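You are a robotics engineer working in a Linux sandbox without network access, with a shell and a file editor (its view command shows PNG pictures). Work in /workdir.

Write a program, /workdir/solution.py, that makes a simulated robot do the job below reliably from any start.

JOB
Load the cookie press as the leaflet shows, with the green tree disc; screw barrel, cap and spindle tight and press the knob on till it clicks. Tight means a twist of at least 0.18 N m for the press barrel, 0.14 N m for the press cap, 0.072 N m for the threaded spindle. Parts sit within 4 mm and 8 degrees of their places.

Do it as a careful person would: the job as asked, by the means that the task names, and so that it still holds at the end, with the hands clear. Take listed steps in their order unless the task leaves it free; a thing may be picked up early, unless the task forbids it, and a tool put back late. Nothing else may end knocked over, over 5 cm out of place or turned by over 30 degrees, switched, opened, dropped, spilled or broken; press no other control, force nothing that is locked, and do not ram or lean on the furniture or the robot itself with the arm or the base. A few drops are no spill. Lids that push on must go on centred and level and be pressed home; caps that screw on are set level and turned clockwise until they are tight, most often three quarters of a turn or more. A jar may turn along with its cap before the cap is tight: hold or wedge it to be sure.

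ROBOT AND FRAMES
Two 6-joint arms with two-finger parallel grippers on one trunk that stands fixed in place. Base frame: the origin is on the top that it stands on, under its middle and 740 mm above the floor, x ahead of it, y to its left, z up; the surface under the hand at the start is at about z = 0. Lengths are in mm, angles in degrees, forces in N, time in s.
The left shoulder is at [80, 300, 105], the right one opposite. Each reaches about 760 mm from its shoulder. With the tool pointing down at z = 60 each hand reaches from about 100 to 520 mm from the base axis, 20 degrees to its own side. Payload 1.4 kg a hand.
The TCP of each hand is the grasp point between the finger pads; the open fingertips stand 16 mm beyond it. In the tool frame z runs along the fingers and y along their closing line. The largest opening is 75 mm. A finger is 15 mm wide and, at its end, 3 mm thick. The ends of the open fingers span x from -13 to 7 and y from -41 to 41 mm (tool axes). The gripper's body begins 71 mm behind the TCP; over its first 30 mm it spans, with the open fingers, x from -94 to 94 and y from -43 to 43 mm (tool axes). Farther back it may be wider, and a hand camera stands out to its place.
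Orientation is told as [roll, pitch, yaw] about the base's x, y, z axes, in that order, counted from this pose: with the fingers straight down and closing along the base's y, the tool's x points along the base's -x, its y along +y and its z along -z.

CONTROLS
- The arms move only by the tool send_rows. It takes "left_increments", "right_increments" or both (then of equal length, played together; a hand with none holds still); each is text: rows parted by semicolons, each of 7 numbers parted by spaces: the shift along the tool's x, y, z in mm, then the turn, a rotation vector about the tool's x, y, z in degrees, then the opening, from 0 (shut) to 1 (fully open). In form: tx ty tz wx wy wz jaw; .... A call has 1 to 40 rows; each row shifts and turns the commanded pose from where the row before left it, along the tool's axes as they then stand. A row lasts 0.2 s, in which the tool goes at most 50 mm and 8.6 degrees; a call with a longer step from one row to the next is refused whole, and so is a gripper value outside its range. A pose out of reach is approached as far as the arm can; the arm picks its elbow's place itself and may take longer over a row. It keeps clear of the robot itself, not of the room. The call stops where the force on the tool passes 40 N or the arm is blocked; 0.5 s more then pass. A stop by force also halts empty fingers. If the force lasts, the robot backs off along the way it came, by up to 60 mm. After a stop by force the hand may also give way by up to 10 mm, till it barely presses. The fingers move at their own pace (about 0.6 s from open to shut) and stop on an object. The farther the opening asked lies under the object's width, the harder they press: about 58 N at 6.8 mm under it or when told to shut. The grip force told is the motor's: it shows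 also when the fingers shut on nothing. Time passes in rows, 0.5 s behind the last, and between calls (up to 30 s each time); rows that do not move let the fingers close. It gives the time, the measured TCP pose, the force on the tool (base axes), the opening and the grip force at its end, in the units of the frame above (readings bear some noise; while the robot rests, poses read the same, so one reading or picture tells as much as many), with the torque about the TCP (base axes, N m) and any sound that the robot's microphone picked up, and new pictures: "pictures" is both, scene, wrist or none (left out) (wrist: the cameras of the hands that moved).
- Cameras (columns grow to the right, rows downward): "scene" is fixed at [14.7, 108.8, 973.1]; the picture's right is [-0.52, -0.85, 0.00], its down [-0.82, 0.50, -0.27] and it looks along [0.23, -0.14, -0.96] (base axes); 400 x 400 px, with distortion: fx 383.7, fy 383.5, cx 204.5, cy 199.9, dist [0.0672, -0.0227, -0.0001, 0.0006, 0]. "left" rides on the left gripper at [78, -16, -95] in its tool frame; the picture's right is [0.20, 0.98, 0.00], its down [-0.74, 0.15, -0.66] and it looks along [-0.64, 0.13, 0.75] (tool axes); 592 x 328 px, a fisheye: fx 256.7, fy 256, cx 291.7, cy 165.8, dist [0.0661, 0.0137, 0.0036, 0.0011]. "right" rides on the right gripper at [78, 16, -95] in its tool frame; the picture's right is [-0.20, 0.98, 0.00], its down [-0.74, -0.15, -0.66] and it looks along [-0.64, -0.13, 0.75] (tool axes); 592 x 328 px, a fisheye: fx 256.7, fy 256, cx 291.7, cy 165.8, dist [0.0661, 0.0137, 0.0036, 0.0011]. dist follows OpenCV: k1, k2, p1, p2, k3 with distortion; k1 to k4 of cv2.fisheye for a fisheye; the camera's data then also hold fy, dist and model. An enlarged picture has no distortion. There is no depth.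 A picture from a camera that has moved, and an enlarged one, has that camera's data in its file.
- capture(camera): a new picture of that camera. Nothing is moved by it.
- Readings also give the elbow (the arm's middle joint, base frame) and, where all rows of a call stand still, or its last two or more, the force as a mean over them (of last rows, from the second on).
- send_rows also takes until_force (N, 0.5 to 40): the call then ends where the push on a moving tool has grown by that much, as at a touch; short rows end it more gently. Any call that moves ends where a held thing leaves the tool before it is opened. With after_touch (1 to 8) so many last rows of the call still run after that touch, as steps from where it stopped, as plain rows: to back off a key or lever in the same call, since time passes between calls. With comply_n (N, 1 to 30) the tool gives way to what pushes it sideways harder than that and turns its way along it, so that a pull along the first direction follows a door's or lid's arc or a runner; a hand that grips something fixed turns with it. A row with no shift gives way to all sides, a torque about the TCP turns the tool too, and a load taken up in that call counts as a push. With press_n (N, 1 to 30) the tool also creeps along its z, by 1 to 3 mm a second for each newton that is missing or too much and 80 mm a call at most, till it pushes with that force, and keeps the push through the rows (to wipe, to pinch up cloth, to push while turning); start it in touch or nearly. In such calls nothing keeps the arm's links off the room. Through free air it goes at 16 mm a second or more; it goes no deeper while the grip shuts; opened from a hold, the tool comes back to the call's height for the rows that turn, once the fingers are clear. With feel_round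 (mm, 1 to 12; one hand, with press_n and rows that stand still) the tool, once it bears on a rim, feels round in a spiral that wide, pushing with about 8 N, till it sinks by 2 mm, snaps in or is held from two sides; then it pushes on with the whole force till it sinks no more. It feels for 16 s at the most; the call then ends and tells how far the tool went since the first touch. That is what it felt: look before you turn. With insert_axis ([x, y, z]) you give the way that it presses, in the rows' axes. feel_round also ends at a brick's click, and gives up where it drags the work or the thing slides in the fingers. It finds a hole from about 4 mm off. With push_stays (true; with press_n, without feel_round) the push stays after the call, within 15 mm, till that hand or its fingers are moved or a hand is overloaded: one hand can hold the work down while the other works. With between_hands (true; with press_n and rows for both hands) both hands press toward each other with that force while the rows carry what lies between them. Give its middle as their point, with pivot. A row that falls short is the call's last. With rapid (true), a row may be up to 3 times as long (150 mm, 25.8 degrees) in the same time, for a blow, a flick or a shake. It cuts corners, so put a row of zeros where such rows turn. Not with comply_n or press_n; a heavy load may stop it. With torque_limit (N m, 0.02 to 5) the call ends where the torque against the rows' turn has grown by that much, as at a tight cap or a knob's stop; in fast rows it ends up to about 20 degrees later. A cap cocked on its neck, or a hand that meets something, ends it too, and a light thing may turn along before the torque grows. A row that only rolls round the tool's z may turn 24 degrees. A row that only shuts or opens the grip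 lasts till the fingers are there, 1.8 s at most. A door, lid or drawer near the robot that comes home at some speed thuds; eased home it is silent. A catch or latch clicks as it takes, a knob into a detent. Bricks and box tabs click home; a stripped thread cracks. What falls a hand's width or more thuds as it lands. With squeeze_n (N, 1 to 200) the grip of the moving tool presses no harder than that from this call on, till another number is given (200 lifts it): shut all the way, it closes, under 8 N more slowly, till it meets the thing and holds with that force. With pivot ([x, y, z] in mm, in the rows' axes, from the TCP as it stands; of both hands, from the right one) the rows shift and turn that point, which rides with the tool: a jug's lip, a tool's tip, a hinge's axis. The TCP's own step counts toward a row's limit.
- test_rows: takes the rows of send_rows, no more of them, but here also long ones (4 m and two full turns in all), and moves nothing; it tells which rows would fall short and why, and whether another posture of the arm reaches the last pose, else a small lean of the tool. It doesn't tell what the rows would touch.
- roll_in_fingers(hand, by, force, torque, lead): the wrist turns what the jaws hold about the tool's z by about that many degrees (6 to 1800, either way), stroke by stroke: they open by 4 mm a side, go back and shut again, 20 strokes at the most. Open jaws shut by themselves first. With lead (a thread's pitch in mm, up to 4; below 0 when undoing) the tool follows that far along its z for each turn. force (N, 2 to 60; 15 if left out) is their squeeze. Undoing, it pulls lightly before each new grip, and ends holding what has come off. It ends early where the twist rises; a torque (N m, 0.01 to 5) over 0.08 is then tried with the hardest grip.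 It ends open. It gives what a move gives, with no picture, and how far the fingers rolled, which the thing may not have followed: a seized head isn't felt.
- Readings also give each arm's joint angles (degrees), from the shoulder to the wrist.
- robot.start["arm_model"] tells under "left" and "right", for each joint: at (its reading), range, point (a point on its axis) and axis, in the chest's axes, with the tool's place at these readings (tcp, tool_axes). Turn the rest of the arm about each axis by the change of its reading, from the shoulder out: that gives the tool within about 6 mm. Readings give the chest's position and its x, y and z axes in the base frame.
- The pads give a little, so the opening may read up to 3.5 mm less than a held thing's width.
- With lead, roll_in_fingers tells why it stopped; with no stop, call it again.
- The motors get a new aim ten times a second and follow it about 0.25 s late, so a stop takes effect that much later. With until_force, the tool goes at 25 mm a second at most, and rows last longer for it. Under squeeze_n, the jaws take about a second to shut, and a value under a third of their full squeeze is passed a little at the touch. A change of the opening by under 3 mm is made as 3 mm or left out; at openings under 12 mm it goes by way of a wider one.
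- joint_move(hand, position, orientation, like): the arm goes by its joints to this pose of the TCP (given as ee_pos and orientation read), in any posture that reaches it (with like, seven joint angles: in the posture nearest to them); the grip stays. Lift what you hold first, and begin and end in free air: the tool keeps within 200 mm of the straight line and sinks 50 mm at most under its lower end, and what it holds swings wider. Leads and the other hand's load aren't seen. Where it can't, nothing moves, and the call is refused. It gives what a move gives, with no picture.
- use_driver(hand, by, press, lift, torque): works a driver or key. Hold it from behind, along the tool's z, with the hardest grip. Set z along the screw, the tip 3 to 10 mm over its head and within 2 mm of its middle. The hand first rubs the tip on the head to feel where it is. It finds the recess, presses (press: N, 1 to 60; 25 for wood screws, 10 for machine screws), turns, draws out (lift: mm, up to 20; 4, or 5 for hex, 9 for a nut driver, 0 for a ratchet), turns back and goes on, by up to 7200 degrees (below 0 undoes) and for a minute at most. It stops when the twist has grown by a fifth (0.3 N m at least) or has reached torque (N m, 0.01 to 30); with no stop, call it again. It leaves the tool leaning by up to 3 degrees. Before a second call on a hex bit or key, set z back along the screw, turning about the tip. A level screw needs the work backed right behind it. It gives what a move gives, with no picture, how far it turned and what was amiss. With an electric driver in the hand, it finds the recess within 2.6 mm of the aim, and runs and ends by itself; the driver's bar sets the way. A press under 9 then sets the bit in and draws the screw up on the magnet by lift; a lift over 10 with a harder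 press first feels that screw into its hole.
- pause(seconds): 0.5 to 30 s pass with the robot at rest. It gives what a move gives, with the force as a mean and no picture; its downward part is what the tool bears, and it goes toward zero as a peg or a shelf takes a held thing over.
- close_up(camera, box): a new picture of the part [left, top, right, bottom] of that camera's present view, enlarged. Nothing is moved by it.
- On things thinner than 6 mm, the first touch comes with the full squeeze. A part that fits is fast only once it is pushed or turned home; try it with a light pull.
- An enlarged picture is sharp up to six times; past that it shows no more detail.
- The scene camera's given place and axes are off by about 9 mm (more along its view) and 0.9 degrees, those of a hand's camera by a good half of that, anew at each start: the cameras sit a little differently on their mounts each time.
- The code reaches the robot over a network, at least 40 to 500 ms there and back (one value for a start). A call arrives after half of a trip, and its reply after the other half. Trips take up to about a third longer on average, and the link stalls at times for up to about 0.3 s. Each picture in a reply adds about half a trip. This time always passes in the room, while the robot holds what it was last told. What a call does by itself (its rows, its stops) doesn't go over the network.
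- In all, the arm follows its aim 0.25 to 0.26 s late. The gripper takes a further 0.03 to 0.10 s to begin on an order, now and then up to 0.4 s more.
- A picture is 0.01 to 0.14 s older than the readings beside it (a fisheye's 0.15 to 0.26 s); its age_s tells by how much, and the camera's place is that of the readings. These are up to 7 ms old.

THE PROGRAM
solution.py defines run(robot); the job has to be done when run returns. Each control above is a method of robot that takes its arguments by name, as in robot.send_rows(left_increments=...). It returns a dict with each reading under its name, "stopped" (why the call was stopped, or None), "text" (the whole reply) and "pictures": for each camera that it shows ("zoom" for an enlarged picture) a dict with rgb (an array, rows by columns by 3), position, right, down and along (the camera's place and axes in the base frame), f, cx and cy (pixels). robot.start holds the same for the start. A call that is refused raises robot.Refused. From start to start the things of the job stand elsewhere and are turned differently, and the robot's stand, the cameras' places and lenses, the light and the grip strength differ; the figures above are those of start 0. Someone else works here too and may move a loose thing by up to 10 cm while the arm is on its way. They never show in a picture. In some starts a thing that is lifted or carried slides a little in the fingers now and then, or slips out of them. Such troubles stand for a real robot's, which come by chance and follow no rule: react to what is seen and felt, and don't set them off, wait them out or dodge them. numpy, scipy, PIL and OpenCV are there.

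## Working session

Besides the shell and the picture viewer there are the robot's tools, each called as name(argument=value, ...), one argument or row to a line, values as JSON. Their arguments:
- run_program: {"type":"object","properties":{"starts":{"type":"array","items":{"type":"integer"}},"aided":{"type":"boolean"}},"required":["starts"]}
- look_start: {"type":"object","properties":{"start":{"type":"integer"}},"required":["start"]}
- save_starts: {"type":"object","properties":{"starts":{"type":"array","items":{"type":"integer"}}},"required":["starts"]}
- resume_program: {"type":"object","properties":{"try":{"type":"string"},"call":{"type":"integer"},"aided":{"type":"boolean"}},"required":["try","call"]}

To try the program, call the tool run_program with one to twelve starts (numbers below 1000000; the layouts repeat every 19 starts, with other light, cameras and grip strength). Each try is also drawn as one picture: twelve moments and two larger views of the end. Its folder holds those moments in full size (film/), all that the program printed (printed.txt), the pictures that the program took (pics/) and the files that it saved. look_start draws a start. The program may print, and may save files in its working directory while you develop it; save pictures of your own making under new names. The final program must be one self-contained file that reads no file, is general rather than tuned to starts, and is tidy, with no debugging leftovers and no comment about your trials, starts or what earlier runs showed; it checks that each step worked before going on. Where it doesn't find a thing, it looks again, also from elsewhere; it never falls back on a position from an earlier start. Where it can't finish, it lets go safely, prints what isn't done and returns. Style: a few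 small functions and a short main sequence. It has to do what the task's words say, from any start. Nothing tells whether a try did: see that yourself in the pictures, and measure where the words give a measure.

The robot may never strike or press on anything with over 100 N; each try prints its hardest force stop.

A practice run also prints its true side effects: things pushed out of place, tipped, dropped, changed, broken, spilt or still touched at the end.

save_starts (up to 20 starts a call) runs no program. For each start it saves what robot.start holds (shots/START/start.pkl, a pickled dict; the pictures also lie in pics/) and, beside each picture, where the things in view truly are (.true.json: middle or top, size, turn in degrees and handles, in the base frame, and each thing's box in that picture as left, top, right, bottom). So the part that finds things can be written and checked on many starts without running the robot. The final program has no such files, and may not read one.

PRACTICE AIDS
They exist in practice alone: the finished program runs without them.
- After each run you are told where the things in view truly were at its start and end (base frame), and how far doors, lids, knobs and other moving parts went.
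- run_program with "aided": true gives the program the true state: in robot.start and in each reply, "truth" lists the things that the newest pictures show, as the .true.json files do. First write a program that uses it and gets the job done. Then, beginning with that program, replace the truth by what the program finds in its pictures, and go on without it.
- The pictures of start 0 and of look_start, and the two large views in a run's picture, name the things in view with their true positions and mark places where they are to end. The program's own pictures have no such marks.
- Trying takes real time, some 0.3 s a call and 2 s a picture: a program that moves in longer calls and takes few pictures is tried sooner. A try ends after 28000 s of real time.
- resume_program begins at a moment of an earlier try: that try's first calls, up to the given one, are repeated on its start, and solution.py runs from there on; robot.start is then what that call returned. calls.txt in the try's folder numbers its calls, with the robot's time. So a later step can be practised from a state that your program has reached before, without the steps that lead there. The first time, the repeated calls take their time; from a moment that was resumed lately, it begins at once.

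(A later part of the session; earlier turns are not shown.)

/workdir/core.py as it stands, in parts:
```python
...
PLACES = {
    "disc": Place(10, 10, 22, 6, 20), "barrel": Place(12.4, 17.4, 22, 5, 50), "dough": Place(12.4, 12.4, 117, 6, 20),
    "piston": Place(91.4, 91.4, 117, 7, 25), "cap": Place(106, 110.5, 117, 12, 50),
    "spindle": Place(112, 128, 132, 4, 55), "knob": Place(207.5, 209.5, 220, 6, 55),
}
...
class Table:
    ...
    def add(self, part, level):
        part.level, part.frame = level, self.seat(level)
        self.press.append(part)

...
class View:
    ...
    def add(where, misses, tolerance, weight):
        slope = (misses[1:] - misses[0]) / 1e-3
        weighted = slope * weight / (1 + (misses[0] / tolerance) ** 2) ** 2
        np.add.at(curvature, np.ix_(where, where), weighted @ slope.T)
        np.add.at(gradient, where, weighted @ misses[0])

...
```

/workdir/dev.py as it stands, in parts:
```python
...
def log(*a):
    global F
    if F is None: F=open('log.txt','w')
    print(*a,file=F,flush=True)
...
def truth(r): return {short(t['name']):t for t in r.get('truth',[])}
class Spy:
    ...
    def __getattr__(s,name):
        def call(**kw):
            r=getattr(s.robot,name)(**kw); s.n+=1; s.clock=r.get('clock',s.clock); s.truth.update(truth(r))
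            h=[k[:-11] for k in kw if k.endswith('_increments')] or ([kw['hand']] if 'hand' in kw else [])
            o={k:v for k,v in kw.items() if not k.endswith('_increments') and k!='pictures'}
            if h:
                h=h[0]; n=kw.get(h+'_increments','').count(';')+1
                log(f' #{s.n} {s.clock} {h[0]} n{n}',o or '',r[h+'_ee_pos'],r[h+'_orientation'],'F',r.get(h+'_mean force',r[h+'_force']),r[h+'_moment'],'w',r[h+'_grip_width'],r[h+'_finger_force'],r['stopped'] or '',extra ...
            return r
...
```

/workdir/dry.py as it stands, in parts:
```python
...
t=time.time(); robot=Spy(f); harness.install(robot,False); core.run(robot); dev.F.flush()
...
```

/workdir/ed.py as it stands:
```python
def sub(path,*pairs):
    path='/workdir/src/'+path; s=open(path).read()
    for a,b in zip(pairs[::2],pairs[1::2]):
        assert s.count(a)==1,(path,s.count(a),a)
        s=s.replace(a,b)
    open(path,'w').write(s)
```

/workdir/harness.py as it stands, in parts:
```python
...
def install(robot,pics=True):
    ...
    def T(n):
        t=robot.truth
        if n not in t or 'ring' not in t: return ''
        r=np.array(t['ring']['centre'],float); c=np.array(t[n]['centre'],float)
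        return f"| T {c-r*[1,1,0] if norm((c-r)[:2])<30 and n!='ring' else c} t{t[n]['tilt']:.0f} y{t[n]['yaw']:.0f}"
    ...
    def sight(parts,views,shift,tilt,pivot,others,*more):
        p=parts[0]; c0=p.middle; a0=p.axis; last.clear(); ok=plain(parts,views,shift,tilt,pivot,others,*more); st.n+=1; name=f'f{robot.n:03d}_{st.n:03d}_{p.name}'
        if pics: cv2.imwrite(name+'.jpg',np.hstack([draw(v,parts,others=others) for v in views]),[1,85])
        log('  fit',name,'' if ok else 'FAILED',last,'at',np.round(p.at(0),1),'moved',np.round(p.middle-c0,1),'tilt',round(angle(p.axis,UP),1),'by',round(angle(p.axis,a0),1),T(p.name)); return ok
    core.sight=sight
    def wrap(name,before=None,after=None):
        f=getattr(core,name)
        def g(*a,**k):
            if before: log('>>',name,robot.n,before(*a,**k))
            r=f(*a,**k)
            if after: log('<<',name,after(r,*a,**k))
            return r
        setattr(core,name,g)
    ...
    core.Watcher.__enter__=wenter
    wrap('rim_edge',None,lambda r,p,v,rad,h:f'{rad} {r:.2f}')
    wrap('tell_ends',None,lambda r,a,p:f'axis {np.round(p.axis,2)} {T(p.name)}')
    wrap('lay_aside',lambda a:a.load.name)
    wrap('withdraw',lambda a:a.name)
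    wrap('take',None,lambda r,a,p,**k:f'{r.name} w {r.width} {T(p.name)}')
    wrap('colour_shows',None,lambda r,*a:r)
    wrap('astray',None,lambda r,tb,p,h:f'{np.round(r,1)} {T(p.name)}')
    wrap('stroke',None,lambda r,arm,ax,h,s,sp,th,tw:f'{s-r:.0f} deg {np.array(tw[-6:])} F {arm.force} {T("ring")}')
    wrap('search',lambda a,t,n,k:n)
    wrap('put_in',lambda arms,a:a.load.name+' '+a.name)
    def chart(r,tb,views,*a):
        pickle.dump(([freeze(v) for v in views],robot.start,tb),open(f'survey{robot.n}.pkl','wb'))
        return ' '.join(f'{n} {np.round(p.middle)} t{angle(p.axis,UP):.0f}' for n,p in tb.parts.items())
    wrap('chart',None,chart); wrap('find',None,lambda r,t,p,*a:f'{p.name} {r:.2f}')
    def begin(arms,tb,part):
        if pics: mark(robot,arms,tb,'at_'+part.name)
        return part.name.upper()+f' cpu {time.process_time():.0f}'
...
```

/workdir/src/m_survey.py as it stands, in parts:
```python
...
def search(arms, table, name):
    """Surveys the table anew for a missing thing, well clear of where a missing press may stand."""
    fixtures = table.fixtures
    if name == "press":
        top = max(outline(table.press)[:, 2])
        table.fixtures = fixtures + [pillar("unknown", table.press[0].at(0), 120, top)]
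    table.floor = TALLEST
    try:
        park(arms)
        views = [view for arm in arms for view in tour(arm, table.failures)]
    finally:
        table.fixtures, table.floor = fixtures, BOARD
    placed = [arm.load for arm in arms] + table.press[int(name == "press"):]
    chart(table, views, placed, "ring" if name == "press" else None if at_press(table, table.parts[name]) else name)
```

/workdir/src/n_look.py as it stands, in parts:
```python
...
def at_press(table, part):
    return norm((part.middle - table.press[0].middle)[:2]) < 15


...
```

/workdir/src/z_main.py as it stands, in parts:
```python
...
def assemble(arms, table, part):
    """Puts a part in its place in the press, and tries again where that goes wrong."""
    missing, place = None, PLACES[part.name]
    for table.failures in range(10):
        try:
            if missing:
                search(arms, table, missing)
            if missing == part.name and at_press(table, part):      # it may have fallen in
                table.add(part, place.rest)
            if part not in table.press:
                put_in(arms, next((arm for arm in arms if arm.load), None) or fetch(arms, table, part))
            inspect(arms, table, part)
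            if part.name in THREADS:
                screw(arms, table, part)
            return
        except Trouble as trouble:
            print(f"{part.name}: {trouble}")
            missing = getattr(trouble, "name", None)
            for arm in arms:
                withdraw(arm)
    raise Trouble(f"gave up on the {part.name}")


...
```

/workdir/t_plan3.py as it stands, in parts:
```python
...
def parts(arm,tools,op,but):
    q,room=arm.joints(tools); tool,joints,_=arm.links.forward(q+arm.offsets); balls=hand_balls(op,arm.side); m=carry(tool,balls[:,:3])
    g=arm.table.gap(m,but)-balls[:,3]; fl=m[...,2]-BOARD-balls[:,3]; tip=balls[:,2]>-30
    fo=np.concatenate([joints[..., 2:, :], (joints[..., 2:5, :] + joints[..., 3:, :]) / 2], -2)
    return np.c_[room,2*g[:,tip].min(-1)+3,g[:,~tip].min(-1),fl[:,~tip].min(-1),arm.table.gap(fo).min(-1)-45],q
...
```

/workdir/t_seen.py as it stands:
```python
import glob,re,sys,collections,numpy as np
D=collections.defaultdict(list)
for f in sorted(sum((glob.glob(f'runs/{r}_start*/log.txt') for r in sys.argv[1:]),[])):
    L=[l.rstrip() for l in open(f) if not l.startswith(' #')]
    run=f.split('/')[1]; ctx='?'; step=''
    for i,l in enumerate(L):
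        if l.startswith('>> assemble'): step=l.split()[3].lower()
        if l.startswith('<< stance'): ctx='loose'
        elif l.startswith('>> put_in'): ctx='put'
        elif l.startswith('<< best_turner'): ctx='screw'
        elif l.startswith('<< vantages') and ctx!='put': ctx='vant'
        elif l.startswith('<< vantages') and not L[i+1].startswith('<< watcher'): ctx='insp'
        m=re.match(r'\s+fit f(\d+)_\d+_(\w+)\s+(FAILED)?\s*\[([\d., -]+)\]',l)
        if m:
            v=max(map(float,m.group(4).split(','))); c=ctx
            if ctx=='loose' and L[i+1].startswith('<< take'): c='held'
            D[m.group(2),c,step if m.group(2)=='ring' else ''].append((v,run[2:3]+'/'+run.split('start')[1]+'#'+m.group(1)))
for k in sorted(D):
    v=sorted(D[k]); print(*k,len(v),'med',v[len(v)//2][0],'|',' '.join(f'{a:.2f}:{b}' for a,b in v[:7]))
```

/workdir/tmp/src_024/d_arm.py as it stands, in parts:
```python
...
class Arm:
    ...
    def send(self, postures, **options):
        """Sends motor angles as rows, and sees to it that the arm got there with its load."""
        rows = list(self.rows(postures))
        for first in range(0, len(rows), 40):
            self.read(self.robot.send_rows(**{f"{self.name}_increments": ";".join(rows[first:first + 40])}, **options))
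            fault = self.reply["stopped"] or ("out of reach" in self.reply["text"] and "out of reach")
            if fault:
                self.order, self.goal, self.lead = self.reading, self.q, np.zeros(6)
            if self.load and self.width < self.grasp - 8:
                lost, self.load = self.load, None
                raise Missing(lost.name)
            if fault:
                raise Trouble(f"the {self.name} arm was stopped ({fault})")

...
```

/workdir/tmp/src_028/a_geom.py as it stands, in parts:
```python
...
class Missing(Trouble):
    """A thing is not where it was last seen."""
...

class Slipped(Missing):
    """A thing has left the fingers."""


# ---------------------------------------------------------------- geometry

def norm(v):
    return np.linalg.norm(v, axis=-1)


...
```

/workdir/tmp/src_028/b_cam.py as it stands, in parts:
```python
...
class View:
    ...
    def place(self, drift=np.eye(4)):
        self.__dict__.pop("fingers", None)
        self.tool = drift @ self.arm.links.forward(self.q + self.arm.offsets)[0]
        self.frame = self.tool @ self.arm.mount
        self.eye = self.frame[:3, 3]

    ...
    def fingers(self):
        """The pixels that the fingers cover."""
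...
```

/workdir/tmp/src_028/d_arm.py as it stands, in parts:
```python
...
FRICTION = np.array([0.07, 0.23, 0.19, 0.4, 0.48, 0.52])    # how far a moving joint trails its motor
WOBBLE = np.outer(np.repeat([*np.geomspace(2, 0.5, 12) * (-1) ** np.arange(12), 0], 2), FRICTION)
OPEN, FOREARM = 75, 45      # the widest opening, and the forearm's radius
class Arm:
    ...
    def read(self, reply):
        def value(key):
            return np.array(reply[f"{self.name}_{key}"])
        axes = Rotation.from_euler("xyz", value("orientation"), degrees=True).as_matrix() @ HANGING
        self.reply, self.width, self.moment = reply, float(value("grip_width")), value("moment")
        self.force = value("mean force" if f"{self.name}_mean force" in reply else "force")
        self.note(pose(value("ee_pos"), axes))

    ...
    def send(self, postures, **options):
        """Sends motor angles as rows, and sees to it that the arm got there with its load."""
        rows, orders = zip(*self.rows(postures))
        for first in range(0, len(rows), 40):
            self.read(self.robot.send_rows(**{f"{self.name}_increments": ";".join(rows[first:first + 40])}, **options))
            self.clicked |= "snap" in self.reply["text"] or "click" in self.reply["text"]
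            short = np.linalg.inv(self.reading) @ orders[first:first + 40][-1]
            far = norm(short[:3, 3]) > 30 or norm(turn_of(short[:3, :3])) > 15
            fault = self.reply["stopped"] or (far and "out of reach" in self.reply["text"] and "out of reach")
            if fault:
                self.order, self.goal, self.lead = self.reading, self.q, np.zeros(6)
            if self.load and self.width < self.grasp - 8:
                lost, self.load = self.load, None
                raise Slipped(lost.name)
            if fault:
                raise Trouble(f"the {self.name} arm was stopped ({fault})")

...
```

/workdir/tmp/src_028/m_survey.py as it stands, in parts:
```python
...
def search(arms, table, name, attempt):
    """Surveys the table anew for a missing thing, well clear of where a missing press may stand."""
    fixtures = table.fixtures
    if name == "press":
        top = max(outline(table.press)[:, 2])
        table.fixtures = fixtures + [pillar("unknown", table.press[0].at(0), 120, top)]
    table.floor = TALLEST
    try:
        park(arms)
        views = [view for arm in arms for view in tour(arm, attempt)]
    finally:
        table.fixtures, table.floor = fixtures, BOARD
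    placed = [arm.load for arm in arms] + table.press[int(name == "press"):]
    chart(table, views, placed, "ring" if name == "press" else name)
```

```bash
cd /workdir; python - <<'E'
from ed import sub
sub('a_geom.py','''class Slipped(Missing):
    """A thing has left the fingers."""


''','')
sub('d_arm.py','raise Slipped(lost.name)','raise Missing(lost.name)')
sub('m_survey.py','''"ring" if name == "press" else None if at_press(table, table.parts[name]) else name)''','''"ring" if name == "press" else name)''')
sub('z_main.py','''    missing, place = None, PLACES[part.name]
''','''    missing, doubts = None, 0
''','''            if missing == part.name and at_press(table, part):      # it may have fallen in
                table.add(part, place.rest)
''','','''            missing = getattr(trouble, "name", None)
''','''            missing = getattr(trouble, "name", None)
            if missing == part.name and at_press(table, part) and doubts < 2:       # it may be in all the same
                missing, doubts = None, doubts + 1
                table.add(part, PLACES[part.name].rest)
''','range(10)','range(12)')
s=open('harness.py').read()
s=s.replace("wrap('stroke',None,lambda r,arm,ax,h,s,sp,th,tw:f'{s-r:.0f} deg {np.array(tw[-6:])} F {arm.force} {T(\"ring\")}')",
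"wrap('stroke',None,lambda r,arm,p,h,s,sp,f:f'{s-r:.0f} deg {np.array(p.twists[-6:])} base {np.median(p.twists[:15]):.2f} {T(\"ring\")} {T(p.name)}')")
s=s.replace("wrap('search',lambda a,t,n,k:n)","wrap('search',lambda a,t,n:n)")
s=s.replace("log('  fit',name,","log('  fit',name,sys._getframe(1).f_code.co_name,")
open('harness.py','w').write(s)
s=open('dev.py').read()
s=s.replace("s.truth.update(truth(r))\n","new=truth(r)\n            for k,t in new.items():\n                if k in s.truth and t['centre'][2]<70 and s.truth[k]['centre'][2]<70 and norm(np.subtract(t['centre'],s.truth[k]['centre']))>20: log('** MOVED',k,s.n,s.truth[k]['centre'],t['centre'],t['tilt'])\n            s.truth.update(new)\n")
open('dev.py','w').write(s)
E
sh build.sh; cat dry.py | head -60; OMP_NUM_THREADS=1 timeout 500 python dry.py 2 1 | tail -5
```

```text
"""python dry.py N.. : blind dry run of core.run on detected tables"""
from off import *
import importlib, harness, dev
src=open('/workdir/fake.py').read(); exec(src[src.index('class Fake'):src.index('import off\n_resume')])
class Blind(Fake):
    width=40
    def send_rows(s,**kw):
        r=Fake.send_rows(s,**kw)
        for h in('left','right'):
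            if h+'_increments' in kw:
                o=float(kw[h+'_increments'].split()[-1])*75; s.r[h+'_grip_width']=o if o>0 else s.width
        s.r['text']='snap'; return dict(s.r)
    def capture(s,camera):
        p=s.close_up(camera,[0,0,10,10])['pictures']['zoom']; return dict(pictures={camera:dict(s.start['pictures'][camera],**{k:p[k] for k in('position','right','down','along')})})
n=int(sys.argv[1]); d=f'/workdir/tmp/fake{sys.argv[2]}_start{n}'; os.makedirs(d,exist_ok=True); os.chdir(d)
f=Blind(n); cal,_=calibrated(n); det=pickle.load(open(f'/workdir/tmp/table{n}.pkl','rb'))[0]
if n==18: ref=Table(); ref_table(n,ref); det.parts['piston']=ref.parts['piston']
def calibrate(arms,views):
    for a,c in zip(arms,cal): a.offsets,a.mount=c.offsets,c.mount; a.note(a.reading)
    log('views',len(views))
def find(table,part,views,votes): part.frame=det.parts[part.name].frame; return 1
core.calibrate=calibrate; core.find_leaflet=lambda v:det.leaflet; core.find=find; core.colour_votes=lambda *a:None; core.sight=lambda *a:True; core.rim_edge=lambda p,v,r,h:float((r==21)==bool(int(sys.argv[2]))); core.colour_shows=lambda *a:True
now=[None]; asm=core.assemble
def assemble(arms,tb,p): now[:]=[p,tb]; f.width=girth(p,GRIPS[p.name].height)-1; asm(arms,tb,p)
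core.assemble=assemble; core.is_tight=lambda tw,th:len(tw)>2 and now[0].at(0)[2]-now[1].press[0].at(0)[2]-PLACES[now[0].name].seat<0.3
t=time.time(); robot=Spy(f); harness.install(robot,False); core.run(robot); dev.F.flush()
L=open('log.txt').read().split('\n')
print(n,robot.n,'calls',round(f.r['clock']),'s cpu',round(time.time()-t),*[l for l in L if l.startswith('views')],*[l.split()[2][0]+l.split()[4]+'/'+l.split()[6]+'A'*(l.split()[-1]=='True') for l in L if l.startswith('<< stance')],'|',*[l.split()[2][0]+l.split()[4]+':'+l.split()[6] for l in L if l.startswith('<< best_turner')],'|',*[l.split()[2][0]+'/'.join(l.split()[4::2]) for l in L if l.startswith('<< watcher')])Traceback (most recent call last):
  File "/workdir/dry.py", line 26, in <module>
    t=time.time(); robot=Spy(f); harness.install(robot,False); core.run(robot); dev.F.flush()
                                                               ~~~~~~~~^^^^^^^
  File "/workdir/core.py", line 1705, in run
    assemble(arms, table, table.parts[steps[0]])
    ~~~~~~~~^^^^^^^^^^^^^^^^^^^^^^^^^^^^^^^^^^^^
  File "/workdir/harness.py", line 24, in g
    r=f(*a,**k)
  File "/workdir/dry.py", line 24, in assemble
    def assemble(arms,tb,p): now[:]=[p,tb]; f.width=girth(p,GRIPS[p.name].height)-1; asm(arms,tb,p)
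                                                                                     ~~~^^^^^^^^^^^
  File "/workdir/core.py", line 1686, in assemble
    screw(arms, table, part)
    ~~~~~^^^^^^^^^^^^^^^^^^^
  File "/workdir/core.py", line 1633, in screw
    yaw = stroke(arm, part, hold, start, span, thread.push)
  File "/workdir/harness.py", line 24, in g
    r=f(*a,**k)
  File "/workdir/core.py", line 1598, in stroke
    if piece and is_tight(part):
                 ~~~~~~~~^^^^^^
TypeError: <lambda>() missing 1 required positional argument: 'th'
```

```bash
cd /workdir; sed -i 's/core.is_tight=lambda tw,th:len(tw)>2 and/core.is_tight=lambda p:len(p.twists)>2 and/' dry.py; sed -i 's/fit f(\\d+)_\\d+_(\\w+)\\s+(FAILED)?/fit f(\\d+)_\\d+_(\\w+)\\s+[a-z_]*\\s*(FAILED)?/' t_seen.py; OMP_NUM_THREADS=1 timeout 500 python dry.py 2 1 | tail -5; cat solution.py; rm -rf tmp/src_029; cp -r src tmp/src_029
```

```text
The press is loaded, tight and has its knob on.
2 534 calls 957 s cpu 34 views 16 l16.0/12 n0/- r14.8/100A r12.9/-65 l15.5/28 r16.0/12 r16.0/12 r16.0/30 r15.0/35 | r12:150 r12:150 r30:90 | r265/77/19/49 l248/59/26/31 r290/64/22/10 l322/66/26/0 l275/66/24/11 l296/66/26/42 l278/68/20/12
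import sys; sys.path.insert(0,'/workdir')
from harness import *
def run(robot): dev_run(robot)
```

run_program(
  starts=[34,35,36,37,38,39,40,41,42,43,44,45],
  aided=true,
)

```text
start 34: the program ran to its end; ended at 1672 s after 645 calls; force stops 3, the hardest at 44 N; side effects: none; picture: runs/029_start34/film.png
truly, at the start (base frame, mm): press nose ring middle [236.0, -54.0, 11.0], turned -83.0 degrees; tree disc middle [224.0, 101.0, 23.0], turned -88.0 degrees; chilled dough log middle [366.0, 132.0, 47.0], turned 79.0 degrees; piston middle [355.0, -244.0, 19.0], turned 95.0 degrees; press barrel middle [335.0, 46.0, 31.0], turned 154.0 degrees; press cap middle [333.0, -145.0, 20.0], turned -91.0 degrees; threaded spindle middle [340.0, -300.0, 62.0], turned -90.0 degrees; press knob middle [198.0, -280.0, 18.0], turned 71.0 degrees; parts board middle [290.0, -250.0, 18.0], turned -90.0 degrees; star disc middle [221.0, 163.0, 23.0], turned -88.0 degrees; disc board middle [279.0, 103.0, 11.0], turned -88.0 degrees; leaflet middle [548.0, -20.0, 133.0], turned -93.0 degrees; cross disc middle [226.0, 39.0, 23.0], turned -88.0 degrees
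truly, at the end (base frame, mm): press nose ring middle [225.0, -77.0, 11.0], turned 166.0 degrees; tree disc middle [225.0, -76.0, 11.0], turned 149.0 degrees; chilled dough log middle [223.0, -76.0, 52.0], turned -77.0 degrees; piston middle [224.0, -76.0, 103.0], turned 12.0 degrees; press barrel middle [225.0, -77.0, 65.0], turned 12.0 degrees; press cap middle [225.0, -77.0, 119.0], turned -8.0 degrees; threaded spindle middle [225.0, -77.0, 166.0], turned -91.0 degrees; press knob middle [225.0, -77.0, 218.0], turned 93.0 degrees; parts board middle [290.0, -250.0, 18.0], turned -90.0 degrees; star disc middle [221.0, 163.0, 23.0], turned -88.0 degrees; disc board middle [279.0, 103.0, 11.0], turned -88.0 degrees; cross disc middle [226.0, 39.0, 23.0], turned -88.0 degrees
cap: the cap doesn't get tight
knob: the left arm was stopped (stopped in row 12 (left hand): the force on the tool passed its limit at 43 N (the readings are from after the stop) (hand on the other arm); the commanded pose is now the measured one)
knob: the left arm was stopped (stopped in row 7 (left hand): the force on the tool passed its limit at 44 N (the readings are from after the stop) (hand on the other arm); the commanded pose is now the measured one)
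knob: the left arm was stopped (stopped in row 8 (left hand): the force on the tool passed its limit at 40 N (the readings are from after the stop) (hand on the other arm); the commanded pose is now the measured one)
knob: the left arm was stopped (stopped in row 9 (left hand): the arm was blocked (hand on the other arm); the commanded pose is now the measured one)
knob: the left arm was stopped (stopped in row 8 (left hand): the arm was blocked (hand on the other arm); the commanded pose is now the measured one)
knob: the left arm was stopped (stopped in row 8 (left hand): the arm was blocked (hand on the other arm); the commanded pose is now the measured one)
knob: the left arm was stopped (stopped in row 8 (left hand): the arm was blocked (hand on the other arm); the commanded pose is now the measured one)
knob: the right arm was stopped (out of reach)
The press is loaded, tight and has its knob on.

start 35: the program ran to its end; ended at 2713 s after 972 calls; force stops 0; side effects: none; picture: runs/029_start35/film.png
truly, at the start (base frame, mm): press nose ring middle [263.0, -30.0, 11.0], turned -75.0 degrees; tree disc middle [235.0, 160.0, 23.0], turned -90.0 degrees; chilled dough log middle [369.0, 206.0, 47.0], turned -113.0 degrees; piston middle [340.0, -105.0, 19.0], turned -162.0 degrees; press barrel middle [312.0, 117.0, 32.0], turned 146.0 degrees; press cap middle [389.0, -182.0, 20.0], turned 104.0 degrees; threaded spindle middle [340.0, -250.0, 62.0], turned -90.0 degrees; press knob middle [243.0, -232.0, 18.0], turned 8.0 degrees; parts board middle [290.0, -200.0, 18.0], turned -90.0 degrees; star disc middle [235.0, 222.0, 23.0], turned -90.0 degrees; disc board middle [290.0, 160.0, 11.0], turned -90.0 degrees; leaflet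 middle [541.0, -76.0, 133.0], turned -89.0 degrees; cross disc middle [235.0, 98.0, 23.0], turned -90.0 degrees
truly, at the end (base frame, mm): press nose ring middle [227.0, -76.0, 11.0], turned 41.0 degrees; tree disc middle [227.0, -75.0, 11.0], turned -59.0 degrees; chilled dough log middle [226.0, -75.0, 52.0], turned 3.0 degrees; piston middle [227.0, -76.0, 103.0], turned 25.0 degrees; press barrel middle [227.0, -76.0, 65.0], turned -142.0 degrees; press cap middle [227.0, -76.0, 119.0], turned 157.0 degrees; threaded spindle middle [227.0, -76.0, 166.0], turned -178.0 degrees; press knob middle [227.0, -76.0, 218.0], turned -33.0 degrees; star disc middle [235.0, 222.0, 23.0], turned -90.0 degrees; parts board middle [289.0, -204.0, 18.0], turned -89.0 degrees; disc board middle [290.0, 160.0, 11.0], turned -90.0 degrees; cross disc middle [235.0, 98.0, 23.0], turned -90.0 degrees; leaflet middle [541.0, -76.0, 133.0], turned -89.0 degrees
barrel: the press is not where it should be
barrel: the press is not where it should be
barrel: the press is not where it should be
barrel: the press is not where it should be
barrel: the press is not where it should be
barrel: the press is not where it should be
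barrel: the barrel is not where it should be
barrel: the barrel is not where it should be
barrel: the barrel is not where it should be
The press is loaded, tight and has its knob on.

start 36: the program ran to its end; ended at 1919 s after 688 calls; force stops 0; side effects: none; picture: runs/029_start36/film.png
truly, at the start (base frame, mm): press nose ring middle [178.0, 18.0, 11.0], turned -71.0 degrees; tree disc middle [193.0, 235.0, 23.0], turned -108.0 degrees; chilled dough log middle [326.0, 219.0, 47.0], turned -175.0 degrees; piston middle [190.0, -100.0, 19.0], turned -90.0 degrees; press barrel middle [242.0, 142.0, 32.0], turned 116.0 degrees; press cap middle [277.0, -69.0, 21.0], turned 81.0 degrees; threaded spindle middle [290.0, -200.0, 62.0], turned -90.0 degrees; press knob middle [165.0, -171.0, 18.0], turned 96.0 degrees; leaflet middle [485.0, 99.0, 133.0], turned -89.0 degrees; star disc middle [212.0, 294.0, 23.0], turned -108.0 degrees; disc board middle [245.0, 218.0, 11.0], turned -108.0 degrees; parts board middle [240.0, -150.0, 18.0], turned -90.0 degrees; cross disc middle [174.0, 176.0, 23.0], turned -108.0 degrees
truly, at the end (base frame, mm): press nose ring middle [162.0, -4.0, 11.0], turned 151.0 degrees; tree disc middle [162.0, -4.0, 11.0], turned 37.0 degrees; chilled dough log middle [162.0, -3.0, 52.0], turned 37.0 degrees; piston middle [163.0, -3.0, 103.0], turned -95.0 degrees; press barrel middle [162.0, -4.0, 65.0], turned 107.0 degrees; press cap middle [162.0, -4.0, 119.0], turned -106.0 degrees; threaded spindle middle [162.0, -4.0, 166.0], turned -90.0 degrees; press knob middle [162.0, -4.0, 218.0], turned 49.0 degrees; star disc middle [212.0, 294.0, 23.0], turned -108.0 degrees; disc board middle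 [245.0, 218.0, 11.0], turned -108.0 degrees; cross disc middle [174.0, 176.0, 23.0], turned -108.0 degrees; parts board middle [240.0, -150.0, 18.0], turned -90.0 degrees; leaflet middle [485.0, 99.0, 133.0], turned -89.0 degrees
The press is loaded, tight and has its knob on.

start 37: the program ran to its end; ended at 2545 s after 854 calls; force stops 0; side effects: none; picture: runs/029_start37/film.png
truly, at the start (base frame, mm): press nose ring middle [200.0, -79.0, 11.0], turned -67.0 degrees; tree disc middle [184.0, 101.0, 23.0], turned -87.0 degrees; chilled dough log middle [315.0, 141.0, 47.0], turned -4.0 degrees; press barrel middle [305.0, -1.0, 30.0], turned -160.0 degrees; press cap middle [300.0, -187.0, 21.0], turned -166.0 degrees; threaded spindle middle [290.0, -300.0, 62.0], turned -90.0 degrees; press knob middle [190.0, -300.0, 18.0], turned -90.0 degrees; parts board middle [240.0, -250.0, 18.0], turned -90.0 degrees; star disc middle [181.0, 163.0, 23.0], turned -87.0 degrees; disc board middle [239.0, 103.0, 11.0], turned -87.0 degrees; leaflet middle [489.0, -8.0, 133.0], turned -86.0 degrees; cross disc middle [187.0, 39.0, 23.0], turned -87.0 degrees
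truly, at the end (base frame, mm): press nose ring middle [184.0, -66.0, 11.0], turned 169.0 degrees; tree disc middle [185.0, -65.0, 11.0], turned 105.0 degrees; chilled dough log middle [184.0, -65.0, 52.0], turned -154.0 degrees; piston middle [184.0, -65.0, 103.0], turned -28.0 degrees; press barrel middle [184.0, -66.0, 65.0], turned 139.0 degrees; press cap middle [184.0, -66.0, 119.0], turned 10.0 degrees; threaded spindle middle [184.0, -66.0, 166.0], turned -78.0 degrees; press knob middle [184.0, -66.0, 218.0], turned 47.0 degrees; parts board middle [240.0, -250.0, 18.0], turned -90.0 degrees; star disc middle [181.0, 163.0, 23.0], turned -87.0 degrees; disc board middle [239.0, 104.0, 11.0], turned -87.0 degrees; cross disc middle [187.0, 39.0, 23.0], turned -87.0 degrees; leaflet middle [489.0, -8.0, 133.0], turned -86.0 degrees
barrel: the press is not where it should be
barrel: the press is not where it should be
barrel: the barrel is not where it should be
barrel: the barrel is not where it should be
barrel: the barrel is not where it should be
cap: the cap doesn't get tight
The press is loaded, tight and has its knob on.

start 38: the program ran to its end; ended at 2384 s after 847 calls; force stops 0; side effects: none; picture: runs/029_start38/film.png
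truly, at the start (base frame, mm): press nose ring middle [188.0, -46.0, 11.0], turned -93.0 degrees; chilled dough log middle [274.0, 195.0, 47.0], turned -150.0 degrees; piston middle [202.0, -168.0, 19.0], turned 47.0 degrees; press barrel middle [382.0, 75.0, 24.0], turned 2.0 degrees; press cap middle [303.0, -167.0, 21.0], turned 50.0 degrees; threaded spindle middle [290.0, -250.0, 62.0], turned -90.0 degrees; press knob middle [141.0, -249.0, 18.0], turned -30.0 degrees; parts board middle [240.0, -200.0, 18.0], turned -90.0 degrees; disc board middle [242.0, 182.0, 11.0], turned -93.0 degrees; star disc middle [190.0, 247.0, 23.0], turned -93.0 degrees; cross disc middle [183.0, 123.0, 23.0], turned -93.0 degrees; leaflet middle [498.0, -2.0, 133.0], turned -91.0 degrees; brown carton left top flap middle [320.0, 460.0, -187.0], turned to 0.0 degrees (shut 90.0, open 0.0); brown carton left wall middle [235.0, 460.0, -187.0], turned to 2.0 degrees (shut 90.0, open 0.0); chip cookie middle [807.0, -150.0, 119.0], turned -83.0 degrees; brown carton left bottom flap middle [150.0, 460.0, -187.0], turned to 0.0 degrees (shut 90.0, open 0.0)
truly, at the end (base frame, mm): press nose ring middle [153.0, -90.0, 11.0], turned 11.0 degrees; press barrel middle [153.0, -90.0, 65.0], turned -157.0 degrees; press cap middle [153.0, -90.0, 119.0], turned 72.0 degrees; threaded spindle middle [153.0, -90.0, 166.0], turned 154.0 degrees; press knob middle [133.0, -273.0, 15.0], turned -52.0 degrees; star disc middle [190.0, 247.0, 23.0], turned -93.0 degrees; parts board middle [237.0, -221.0, 18.0], turned -82.0 degrees; disc board middle [242.0, 182.0, 11.0], turned -93.0 degrees; cross disc middle [184.0, 123.0, 23.0], turned -93.0 degrees; brown carton left wall middle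 [235.0, 460.0, -187.0], turned to 2.0 degrees (shut 90.0, open 0.0); brown carton left bottom flap middle [150.0, 460.0, -187.0], turned to 0.0 degrees (shut 90.0, open 0.0); brown carton left top flap middle [320.0, 460.0, -187.0], turned to 0.0 degrees (shut 90.0, open 0.0)
truly, parts that move: brown carton left top flap turns from 90 (shut) to 0 (open) degrees: 0 at the start, 0 to 0 on the way, 0 at the end; brown carton left wall turns from 90 (shut) to 0 (open) degrees: 2 at the start, 2 to 2 on the way, 2 at the end; brown carton left bottom flap turns from 90 (shut) to 0 (open) degrees: 0 at the start, 0 to 0 on the way, 0 at the end
dough: the dough doesn't show in the fingers
cap: the cap doesn't get tight
knob: the knob is not where it should be
knob: there is no room to grip the knob as it lies
knob: there is no room to grip the knob as it lies
knob: there is no room to grip the knob as it lies
knob: there is no room to grip the knob as it lies
knob: there is no room to grip the knob as it lies
knob: there is no room to grip the knob as it lies
knob: there is no room to grip the knob as it lies
knob: there is no room to grip the knob as it lies
knob: there is no room to grip the knob as it lies
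knob: there is no room to grip the knob as it lies
knob: there is no room to grip the knob as it lies
Stopped: gave up on the knob. Not done: knob.

start 39: the program ran to its end; ended at 1871 s after 669 calls; force stops 0; side effects: none; picture: runs/029_start39/film.png
truly, at the start (base frame, mm): press nose ring middle [236.0, -147.0, 11.0], turned -95.0 degrees; tree disc middle [242.0, 67.0, 23.0], turned -107.0 degrees; chilled dough log middle [310.0, 46.0, 47.0], turned 158.0 degrees; piston middle [243.0, -265.0, 19.0], turned -104.0 degrees; press barrel middle [339.0, -31.0, 31.0], turned 178.0 degrees; press cap middle [349.0, -204.0, 21.0], turned 95.0 degrees; threaded spindle middle [344.0, -347.0, 62.0], turned -88.0 degrees; press knob middle [258.0, -345.0, 18.0], turned -172.0 degrees; parts board middle [292.0, -298.0, 18.0], turned -88.0 degrees; leaflet middle [539.0, -123.0, 133.0], turned -90.0 degrees; star disc middle [259.0, 127.0, 23.0], turned -107.0 degrees; disc board middle [295.0, 52.0, 11.0], turned -107.0 degrees; brown carton left top flap middle [370.0, 360.0, -187.0], turned to 0.0 degrees (shut 90.0, open 0.0); brown carton left wall middle [285.0, 360.0, -187.0], turned to 2.0 degrees (shut 90.0, open 0.0); cross disc middle [224.0, 8.0, 23.0], turned -107.0 degrees; brown carton left bottom flap middle [200.0, 360.0, -187.0], turned to 0.0 degrees (shut 90.0, open 0.0)
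truly, at the end (base frame, mm): press nose ring middle [231.0, -181.0, 11.0], turned 153.0 degrees; tree disc middle [230.0, -180.0, 11.0], turned 85.0 degrees; chilled dough log middle [229.0, -180.0, 52.0], turned 45.0 degrees; piston middle [230.0, -180.0, 103.0], turned -87.0 degrees; press barrel middle [231.0, -181.0, 65.0], turned -126.0 degrees; press cap middle [231.0, -181.0, 119.0], turned -127.0 degrees; threaded spindle middle [231.0, -181.0, 166.0], turned -81.0 degrees; press knob middle [231.0, -181.0, 218.0], turned 172.0 degrees; parts board middle [291.0, -305.0, 18.0], turned -86.0 degrees; star disc middle [260.0, 127.0, 23.0], turned -107.0 degrees; disc board middle [295.0, 52.0, 11.0], turned -107.0 degrees; leaflet middle [539.0, -123.0, 133.0], turned -90.0 degrees; cross disc middle [224.0, 8.0, 23.0], turned -107.0 degrees; brown carton left bottom flap middle [200.0, 360.0, -187.0], turned to 0.0 degrees (shut 90.0, open 0.0); brown carton left wall middle [285.0, 360.0, -187.0], turned to 2.0 degrees (shut 90.0, open 0.0); brown carton left top flap middle [370.0, 360.0, -187.0], turned to 0.0 degrees (shut 90.0, open 0.0)
truly, parts that move: brown carton left top flap turns from 90 (shut) to 0 (open) degrees: 0 at the start, 0 to 0 on the way, 0 at the end; brown carton left wall turns from 90 (shut) to 0 (open) degrees: 2 at the start, 2 to 2 on the way, 2 at the end; brown carton left bottom flap turns from 90 (shut) to 0 (open) degrees: 0 at the start, 0 to 0 on the way, 0 at the end
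The press is loaded, tight and has its knob on.

start 40: the program ran to its end; ended at 1504 s after 613 calls; force stops 0; side effects: none; picture: runs/029_start40/film.png
truly, at the start (base frame, mm): press nose ring middle [235.0, -29.0, 11.0], turned -80.0 degrees; tree disc middle [235.0, 160.0, 23.0], turned -90.0 degrees; chilled dough log middle [335.0, 205.0, 47.0], turned -90.0 degrees; piston middle [186.0, -138.0, 19.0], turned 134.0 degrees; press barrel middle [351.0, 135.0, 32.0], turned 89.0 degrees; press cap middle [356.0, -181.0, 21.0], turned -130.0 degrees; threaded spindle middle [327.0, -247.0, 62.0], turned -89.0 degrees; press knob middle [245.0, -216.0, 18.0], turned -45.0 degrees; parts board middle [275.0, -198.0, 18.0], turned -89.0 degrees; star disc middle [235.0, 222.0, 23.0], turned -90.0 degrees; disc board middle [290.0, 160.0, 11.0], turned -90.0 degrees; cross disc middle [235.0, 98.0, 23.0], turned -90.0 degrees; leaflet middle [534.0, -17.0, 133.0], turned -94.0 degrees
truly, at the end (base frame, mm): press nose ring middle [214.0, -47.0, 11.0], turned 129.0 degrees; tree disc middle [214.0, -47.0, 11.0], turned 101.0 degrees; chilled dough log middle [213.0, -46.0, 52.0], turned 71.0 degrees; piston middle [213.0, -47.0, 103.0], turned 77.0 degrees; press barrel middle [214.0, -47.0, 65.0], turned -3.0 degrees; press cap middle [214.0, -47.0, 119.0], turned -48.0 degrees; threaded spindle middle [214.0, -47.0, 166.0], turned -133.0 degrees; press knob middle [214.0, -47.0, 218.0], turned -87.0 degrees; star disc middle [235.0, 222.0, 23.0], turned -90.0 degrees; parts board middle [275.0, -198.0, 18.0], turned -89.0 degrees; disc board middle [290.0, 160.0, 11.0], turned -90.0 degrees; cross disc middle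 [235.0, 98.0, 23.0], turned -90.0 degrees
The press is loaded, tight and has its knob on.

start 41: the program ran to its end; ended at 2137 s after 728 calls; force stops 0; side effects: none; picture: runs/029_start41/film.png
truly, at the start (base frame, mm): press nose ring middle [257.0, -38.0, 11.0], turned -100.0 degrees; tree disc middle [235.0, 160.0, 23.0], turned -90.0 degrees; chilled dough log middle [457.0, 194.0, 19.0], turned -97.0 degrees; piston middle [261.0, -146.0, 19.0], turned 110.0 degrees; press barrel middle [329.0, 90.0, 32.0], turned 157.0 degrees; press cap middle [352.0, -150.0, 21.0], turned 178.0 degrees; threaded spindle middle [340.0, -241.0, 62.0], turned -91.0 degrees; press knob middle [213.0, -238.0, 18.0], turned -111.0 degrees; parts board middle [290.0, -190.0, 18.0], turned -91.0 degrees; star disc middle [235.0, 222.0, 23.0], turned -90.0 degrees; disc board middle [290.0, 160.0, 11.0], turned -90.0 degrees; leaflet middle [544.0, -62.0, 133.0], turned -89.0 degrees; cross disc middle [235.0, 98.0, 23.0], turned -90.0 degrees
truly, at the end (base frame, mm): press nose ring middle [242.0, -75.0, 11.0], turned 120.0 degrees; tree disc middle [242.0, -75.0, 11.0], turned 41.0 degrees; chilled dough log middle [241.0, -74.0, 52.0], turned 177.0 degrees; piston middle [242.0, -75.0, 103.0], turned 121.0 degrees; press barrel middle [242.0, -75.0, 65.0], turned -170.0 degrees; press cap middle [242.0, -75.0, 119.0], turned -28.0 degrees; threaded spindle middle [242.0, -75.0, 166.0], turned -119.0 degrees; press knob middle [242.0, -75.0, 218.0], turned -146.0 degrees; star disc middle [235.0, 222.0, 23.0], turned -90.0 degrees; parts board middle [288.0, -201.0, 18.0], turned -87.0 degrees; disc board middle [290.0, 160.0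, 11.0], turned -90.0 degrees; cross disc middle [235.0, 98.0, 23.0], turned -90.0 degrees; leaflet middle [544.0, -62.0, 133.0], turned -89.0 degrees
barrel: the barrel is not where it should be
dough: the dough doesn't show in the fingers
cap: the cap doesn't get tight
The press is loaded, tight and has its knob on.

start 42: the program ran to its end; ended at 2056 s after 737 calls; force stops 0; side effects: none; picture: runs/029_start42/film.png
truly, at the start (base frame, mm): press nose ring middle [242.0, -25.0, 11.0], turned -78.0 degrees; tree disc middle [237.0, 204.0, 23.0], turned -104.0 degrees; chilled dough log middle [343.0, 198.0, 47.0], turned 176.0 degrees; piston middle [392.0, -191.0, 18.0], turned -105.0 degrees; press barrel middle [392.0, 64.0, 24.0], turned 65.0 degrees; press cap middle [392.0, -110.0, 18.0], turned 83.0 degrees; threaded spindle middle [340.0, -250.0, 62.0], turned -90.0 degrees; press knob middle [277.0, -184.0, 18.0], turned -16.0 degrees; star disc middle [252.0, 264.0, 23.0], turned -104.0 degrees; parts board middle [290.0, -200.0, 18.0], turned -90.0 degrees; disc board middle [290.0, 190.0, 11.0], turned -104.0 degrees; cross disc middle [222.0, 143.0, 23.0], turned -104.0 degrees; leaflet middle [543.0, -29.0, 133.0], turned -90.0 degrees
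truly, at the end (base frame, mm): press nose ring middle [189.0, -47.0, 11.0], turned -125.0 degrees; press barrel middle [189.0, -47.0, 65.0], turned -168.0 degrees; press cap middle [189.0, -47.0, 119.0], turned -50.0 degrees; threaded spindle middle [189.0, -47.0, 166.0], turned -72.0 degrees; press knob middle [189.0, -47.0, 218.0], turned -60.0 degrees; star disc middle [252.0, 264.0, 23.0], turned -104.0 degrees; parts board middle [290.0, -200.0, 18.0], turned -90.0 degrees; disc board middle [290.0, 190.0, 11.0], turned -104.0 degrees; cross disc middle [222.0, 143.0, 23.0], turned -104.0 degrees
spindle: the spindle doesn't get tight
knob: the knob is not where it should be
The press is loaded, tight and has its knob on.

start 43: the program ran to its end; ended at 1823 s after 676 calls; force stops 0; side effects: none; picture: runs/029_start43/film.png
truly, at the start (base frame, mm): press nose ring middle [211.0, 25.0, 11.0], turned -85.0 degrees; chilled dough log middle [256.0, 209.0, 47.0], turned -166.0 degrees; piston middle [190.0, -100.0, 19.0], turned -90.0 degrees; press barrel middle [324.0, 190.0, 32.0], turned 111.0 degrees; press cap middle [287.0, -64.0, 21.0], turned 91.0 degrees; threaded spindle middle [290.0, -200.0, 62.0], turned -90.0 degrees; press knob middle [288.0, -147.0, 18.0], turned -63.0 degrees; disc board middle [240.0, 210.0, 11.0], turned -90.0 degrees; star disc middle [185.0, 272.0, 23.0], turned -90.0 degrees; parts board middle [240.0, -150.0, 18.0], turned -90.0 degrees; leaflet middle [495.0, 59.0, 133.0], turned -92.0 degrees; brown carton left top flap middle [320.0, 510.0, -187.0], turned to 0.0 degrees (shut 90.0, open 0.0); chocolate cookie middle [794.0, 79.0, 119.0], turned -96.0 degrees
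truly, at the end (base frame, mm): press nose ring middle [181.0, -8.0, 11.0], turned 80.0 degrees; piston middle [182.0, -8.0, 103.0], turned 78.0 degrees; press barrel middle [181.0, -8.0, 65.0], turned 150.0 degrees; press cap middle [181.0, -8.0, 119.0], turned -180.0 degrees; threaded spindle middle [181.0, -8.0, 166.0], turned -171.0 degrees; press knob middle [181.0, -8.0, 218.0], turned -111.0 degrees; star disc middle [185.0, 272.0, 23.0], turned -90.0 degrees; disc board middle [240.0, 210.0, 11.0], turned -90.0 degrees; cross disc middle [185.0, 148.0, 23.0], turned -90.0 degrees; parts board middle [240.0, -150.0, 18.0], turned -90.0 degrees; leaflet middle [495.0, 59.0, 133.0], turned -92.0 degrees; brown carton left top flap middle [320.0, 510.0, -187.0], turned to 0.0 degrees (shut 90.0, open 0.0)
truly, parts that move: brown carton left top flap turns from 90 (shut) to 0 (open) degrees: 0 at the start, 0 to 0 on the way, 0 at the end
piston: the piston is not where it should be
piston: the piston doesn't show in the fingers
piston: the piston doesn't show in the fingers
cap: the cap doesn't get tight
The press is loaded, tight and has its knob on.

start 44: the program ran to its end; ended at 2162 s after 712 calls; force stops 0; side effects: none; picture: runs/029_start44/film.png
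truly, at the start (base frame, mm): press nose ring middle [263.0, -42.0, 11.0], turned -66.0 degrees; tree disc middle [241.0, 177.0, 23.0], turned -107.0 degrees; chilled dough log middle [421.0, 127.0, 40.0], turned 3.0 degrees; piston middle [293.0, -125.0, 19.0], turned 145.0 degrees; press barrel middle [303.0, 141.0, 32.0], turned 155.0 degrees; press cap middle [369.0, -138.0, 21.0], turned -171.0 degrees; threaded spindle middle [340.0, -250.0, 62.0], turned -90.0 degrees; press knob middle [270.0, -219.0, 18.0], turned 160.0 degrees; star disc middle [260.0, 236.0, 23.0], turned -107.0 degrees; parts board middle [290.0, -200.0, 18.0], turned -90.0 degrees; disc board middle [294.0, 160.0, 11.0], turned -107.0 degrees; cross disc middle [223.0, 117.0, 23.0], turned -107.0 degrees; leaflet middle [529.0, -35.0, 133.0], turned -91.0 degrees
truly, at the end (base frame, mm): press nose ring middle [216.0, -82.0, 11.0], turned 121.0 degrees; tree disc middle [216.0, -81.0, 11.0], turned 72.0 degrees; chilled dough log middle [216.0, -80.0, 52.0], turned -166.0 degrees; piston middle [216.0, -81.0, 103.0], turned 80.0 degrees; press barrel middle [216.0, -82.0, 65.0], turned -172.0 degrees; press cap middle [216.0, -82.0, 119.0], turned -80.0 degrees; threaded spindle middle [216.0, -82.0, 166.0], turned -175.0 degrees; press knob middle [216.0, -82.0, 218.0], turned 128.0 degrees; star disc middle [260.0, 236.0, 23.0], turned -107.0 degrees; parts board middle [288.0, -208.0, 18.0], turned -87.0 degrees; disc board middle [294.0, 160.0, 11.0], turned -107.0 degrees; cross disc middle [221.0, 118.0, 23.0], turned -107.0 degrees
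cap: the cap doesn't get tight
spindle: the spindle sits -3 mm high, 8 mm aside and 10 degrees askew
The press is loaded, tight and has its knob on.

start 45: the program ran to its end; ended at 2172 s after 832 calls; force stops 0; side effects: none; picture: runs/029_start45/film.png
truly, at the start (base frame, mm): press nose ring middle [229.0, -93.0, 11.0], turned -94.0 degrees; tree disc middle [227.0, 102.0, 23.0], turned -89.0 degrees; chilled dough log middle [327.0, 149.0, 47.0], turned -89.0 degrees; piston middle [211.0, -182.0, 19.0], turned -70.0 degrees; press barrel middle [381.0, 41.0, 31.0], turned 95.0 degrees; press cap middle [306.0, -178.0, 21.0], turned -36.0 degrees; threaded spindle middle [340.0, -300.0, 62.0], turned -90.0 degrees; press knob middle [254.0, -272.0, 18.0], turned 19.0 degrees; parts board middle [290.0, -250.0, 18.0], turned -90.0 degrees; star disc middle [227.0, 164.0, 23.0], turned -89.0 degrees; leaflet middle [530.0, -73.0, 133.0], turned -89.0 degrees; disc board middle [282.0, 103.0, 11.0], turned -89.0 degrees; cross disc middle [228.0, 40.0, 23.0], turned -89.0 degrees
truly, at the end (base frame, mm): press nose ring middle [219.0, -69.0, 11.0], turned 95.0 degrees; piston middle [219.0, -69.0, 103.0], turned -108.0 degrees; press barrel middle [219.0, -69.0, 65.0], turned 21.0 degrees; press cap middle [219.0, -69.0, 119.0], turned -47.0 degrees; threaded spindle middle [219.0, -69.0, 166.0], turned -163.0 degrees; press knob middle [219.0, -69.0, 218.0], turned 107.0 degrees; parts board middle [290.0, -250.0, 18.0], turned -90.0 degrees; star disc middle [226.0, 164.0, 23.0], turned -89.0 degrees; disc board middle [282.0, 103.0, 11.0], turned -89.0 degrees; cross disc middle [228.0, 40.0, 23.0], turned -89.0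 degrees; leaflet middle [530.0, -73.0, 133.0], turned -89.0 degrees
barrel: the barrel is not where it should be
barrel: the barrel is not where it should be
cap: the cap is not where it should be
cap: the cap is not where it should be
The press is loaded, tight and has its knob on.
```

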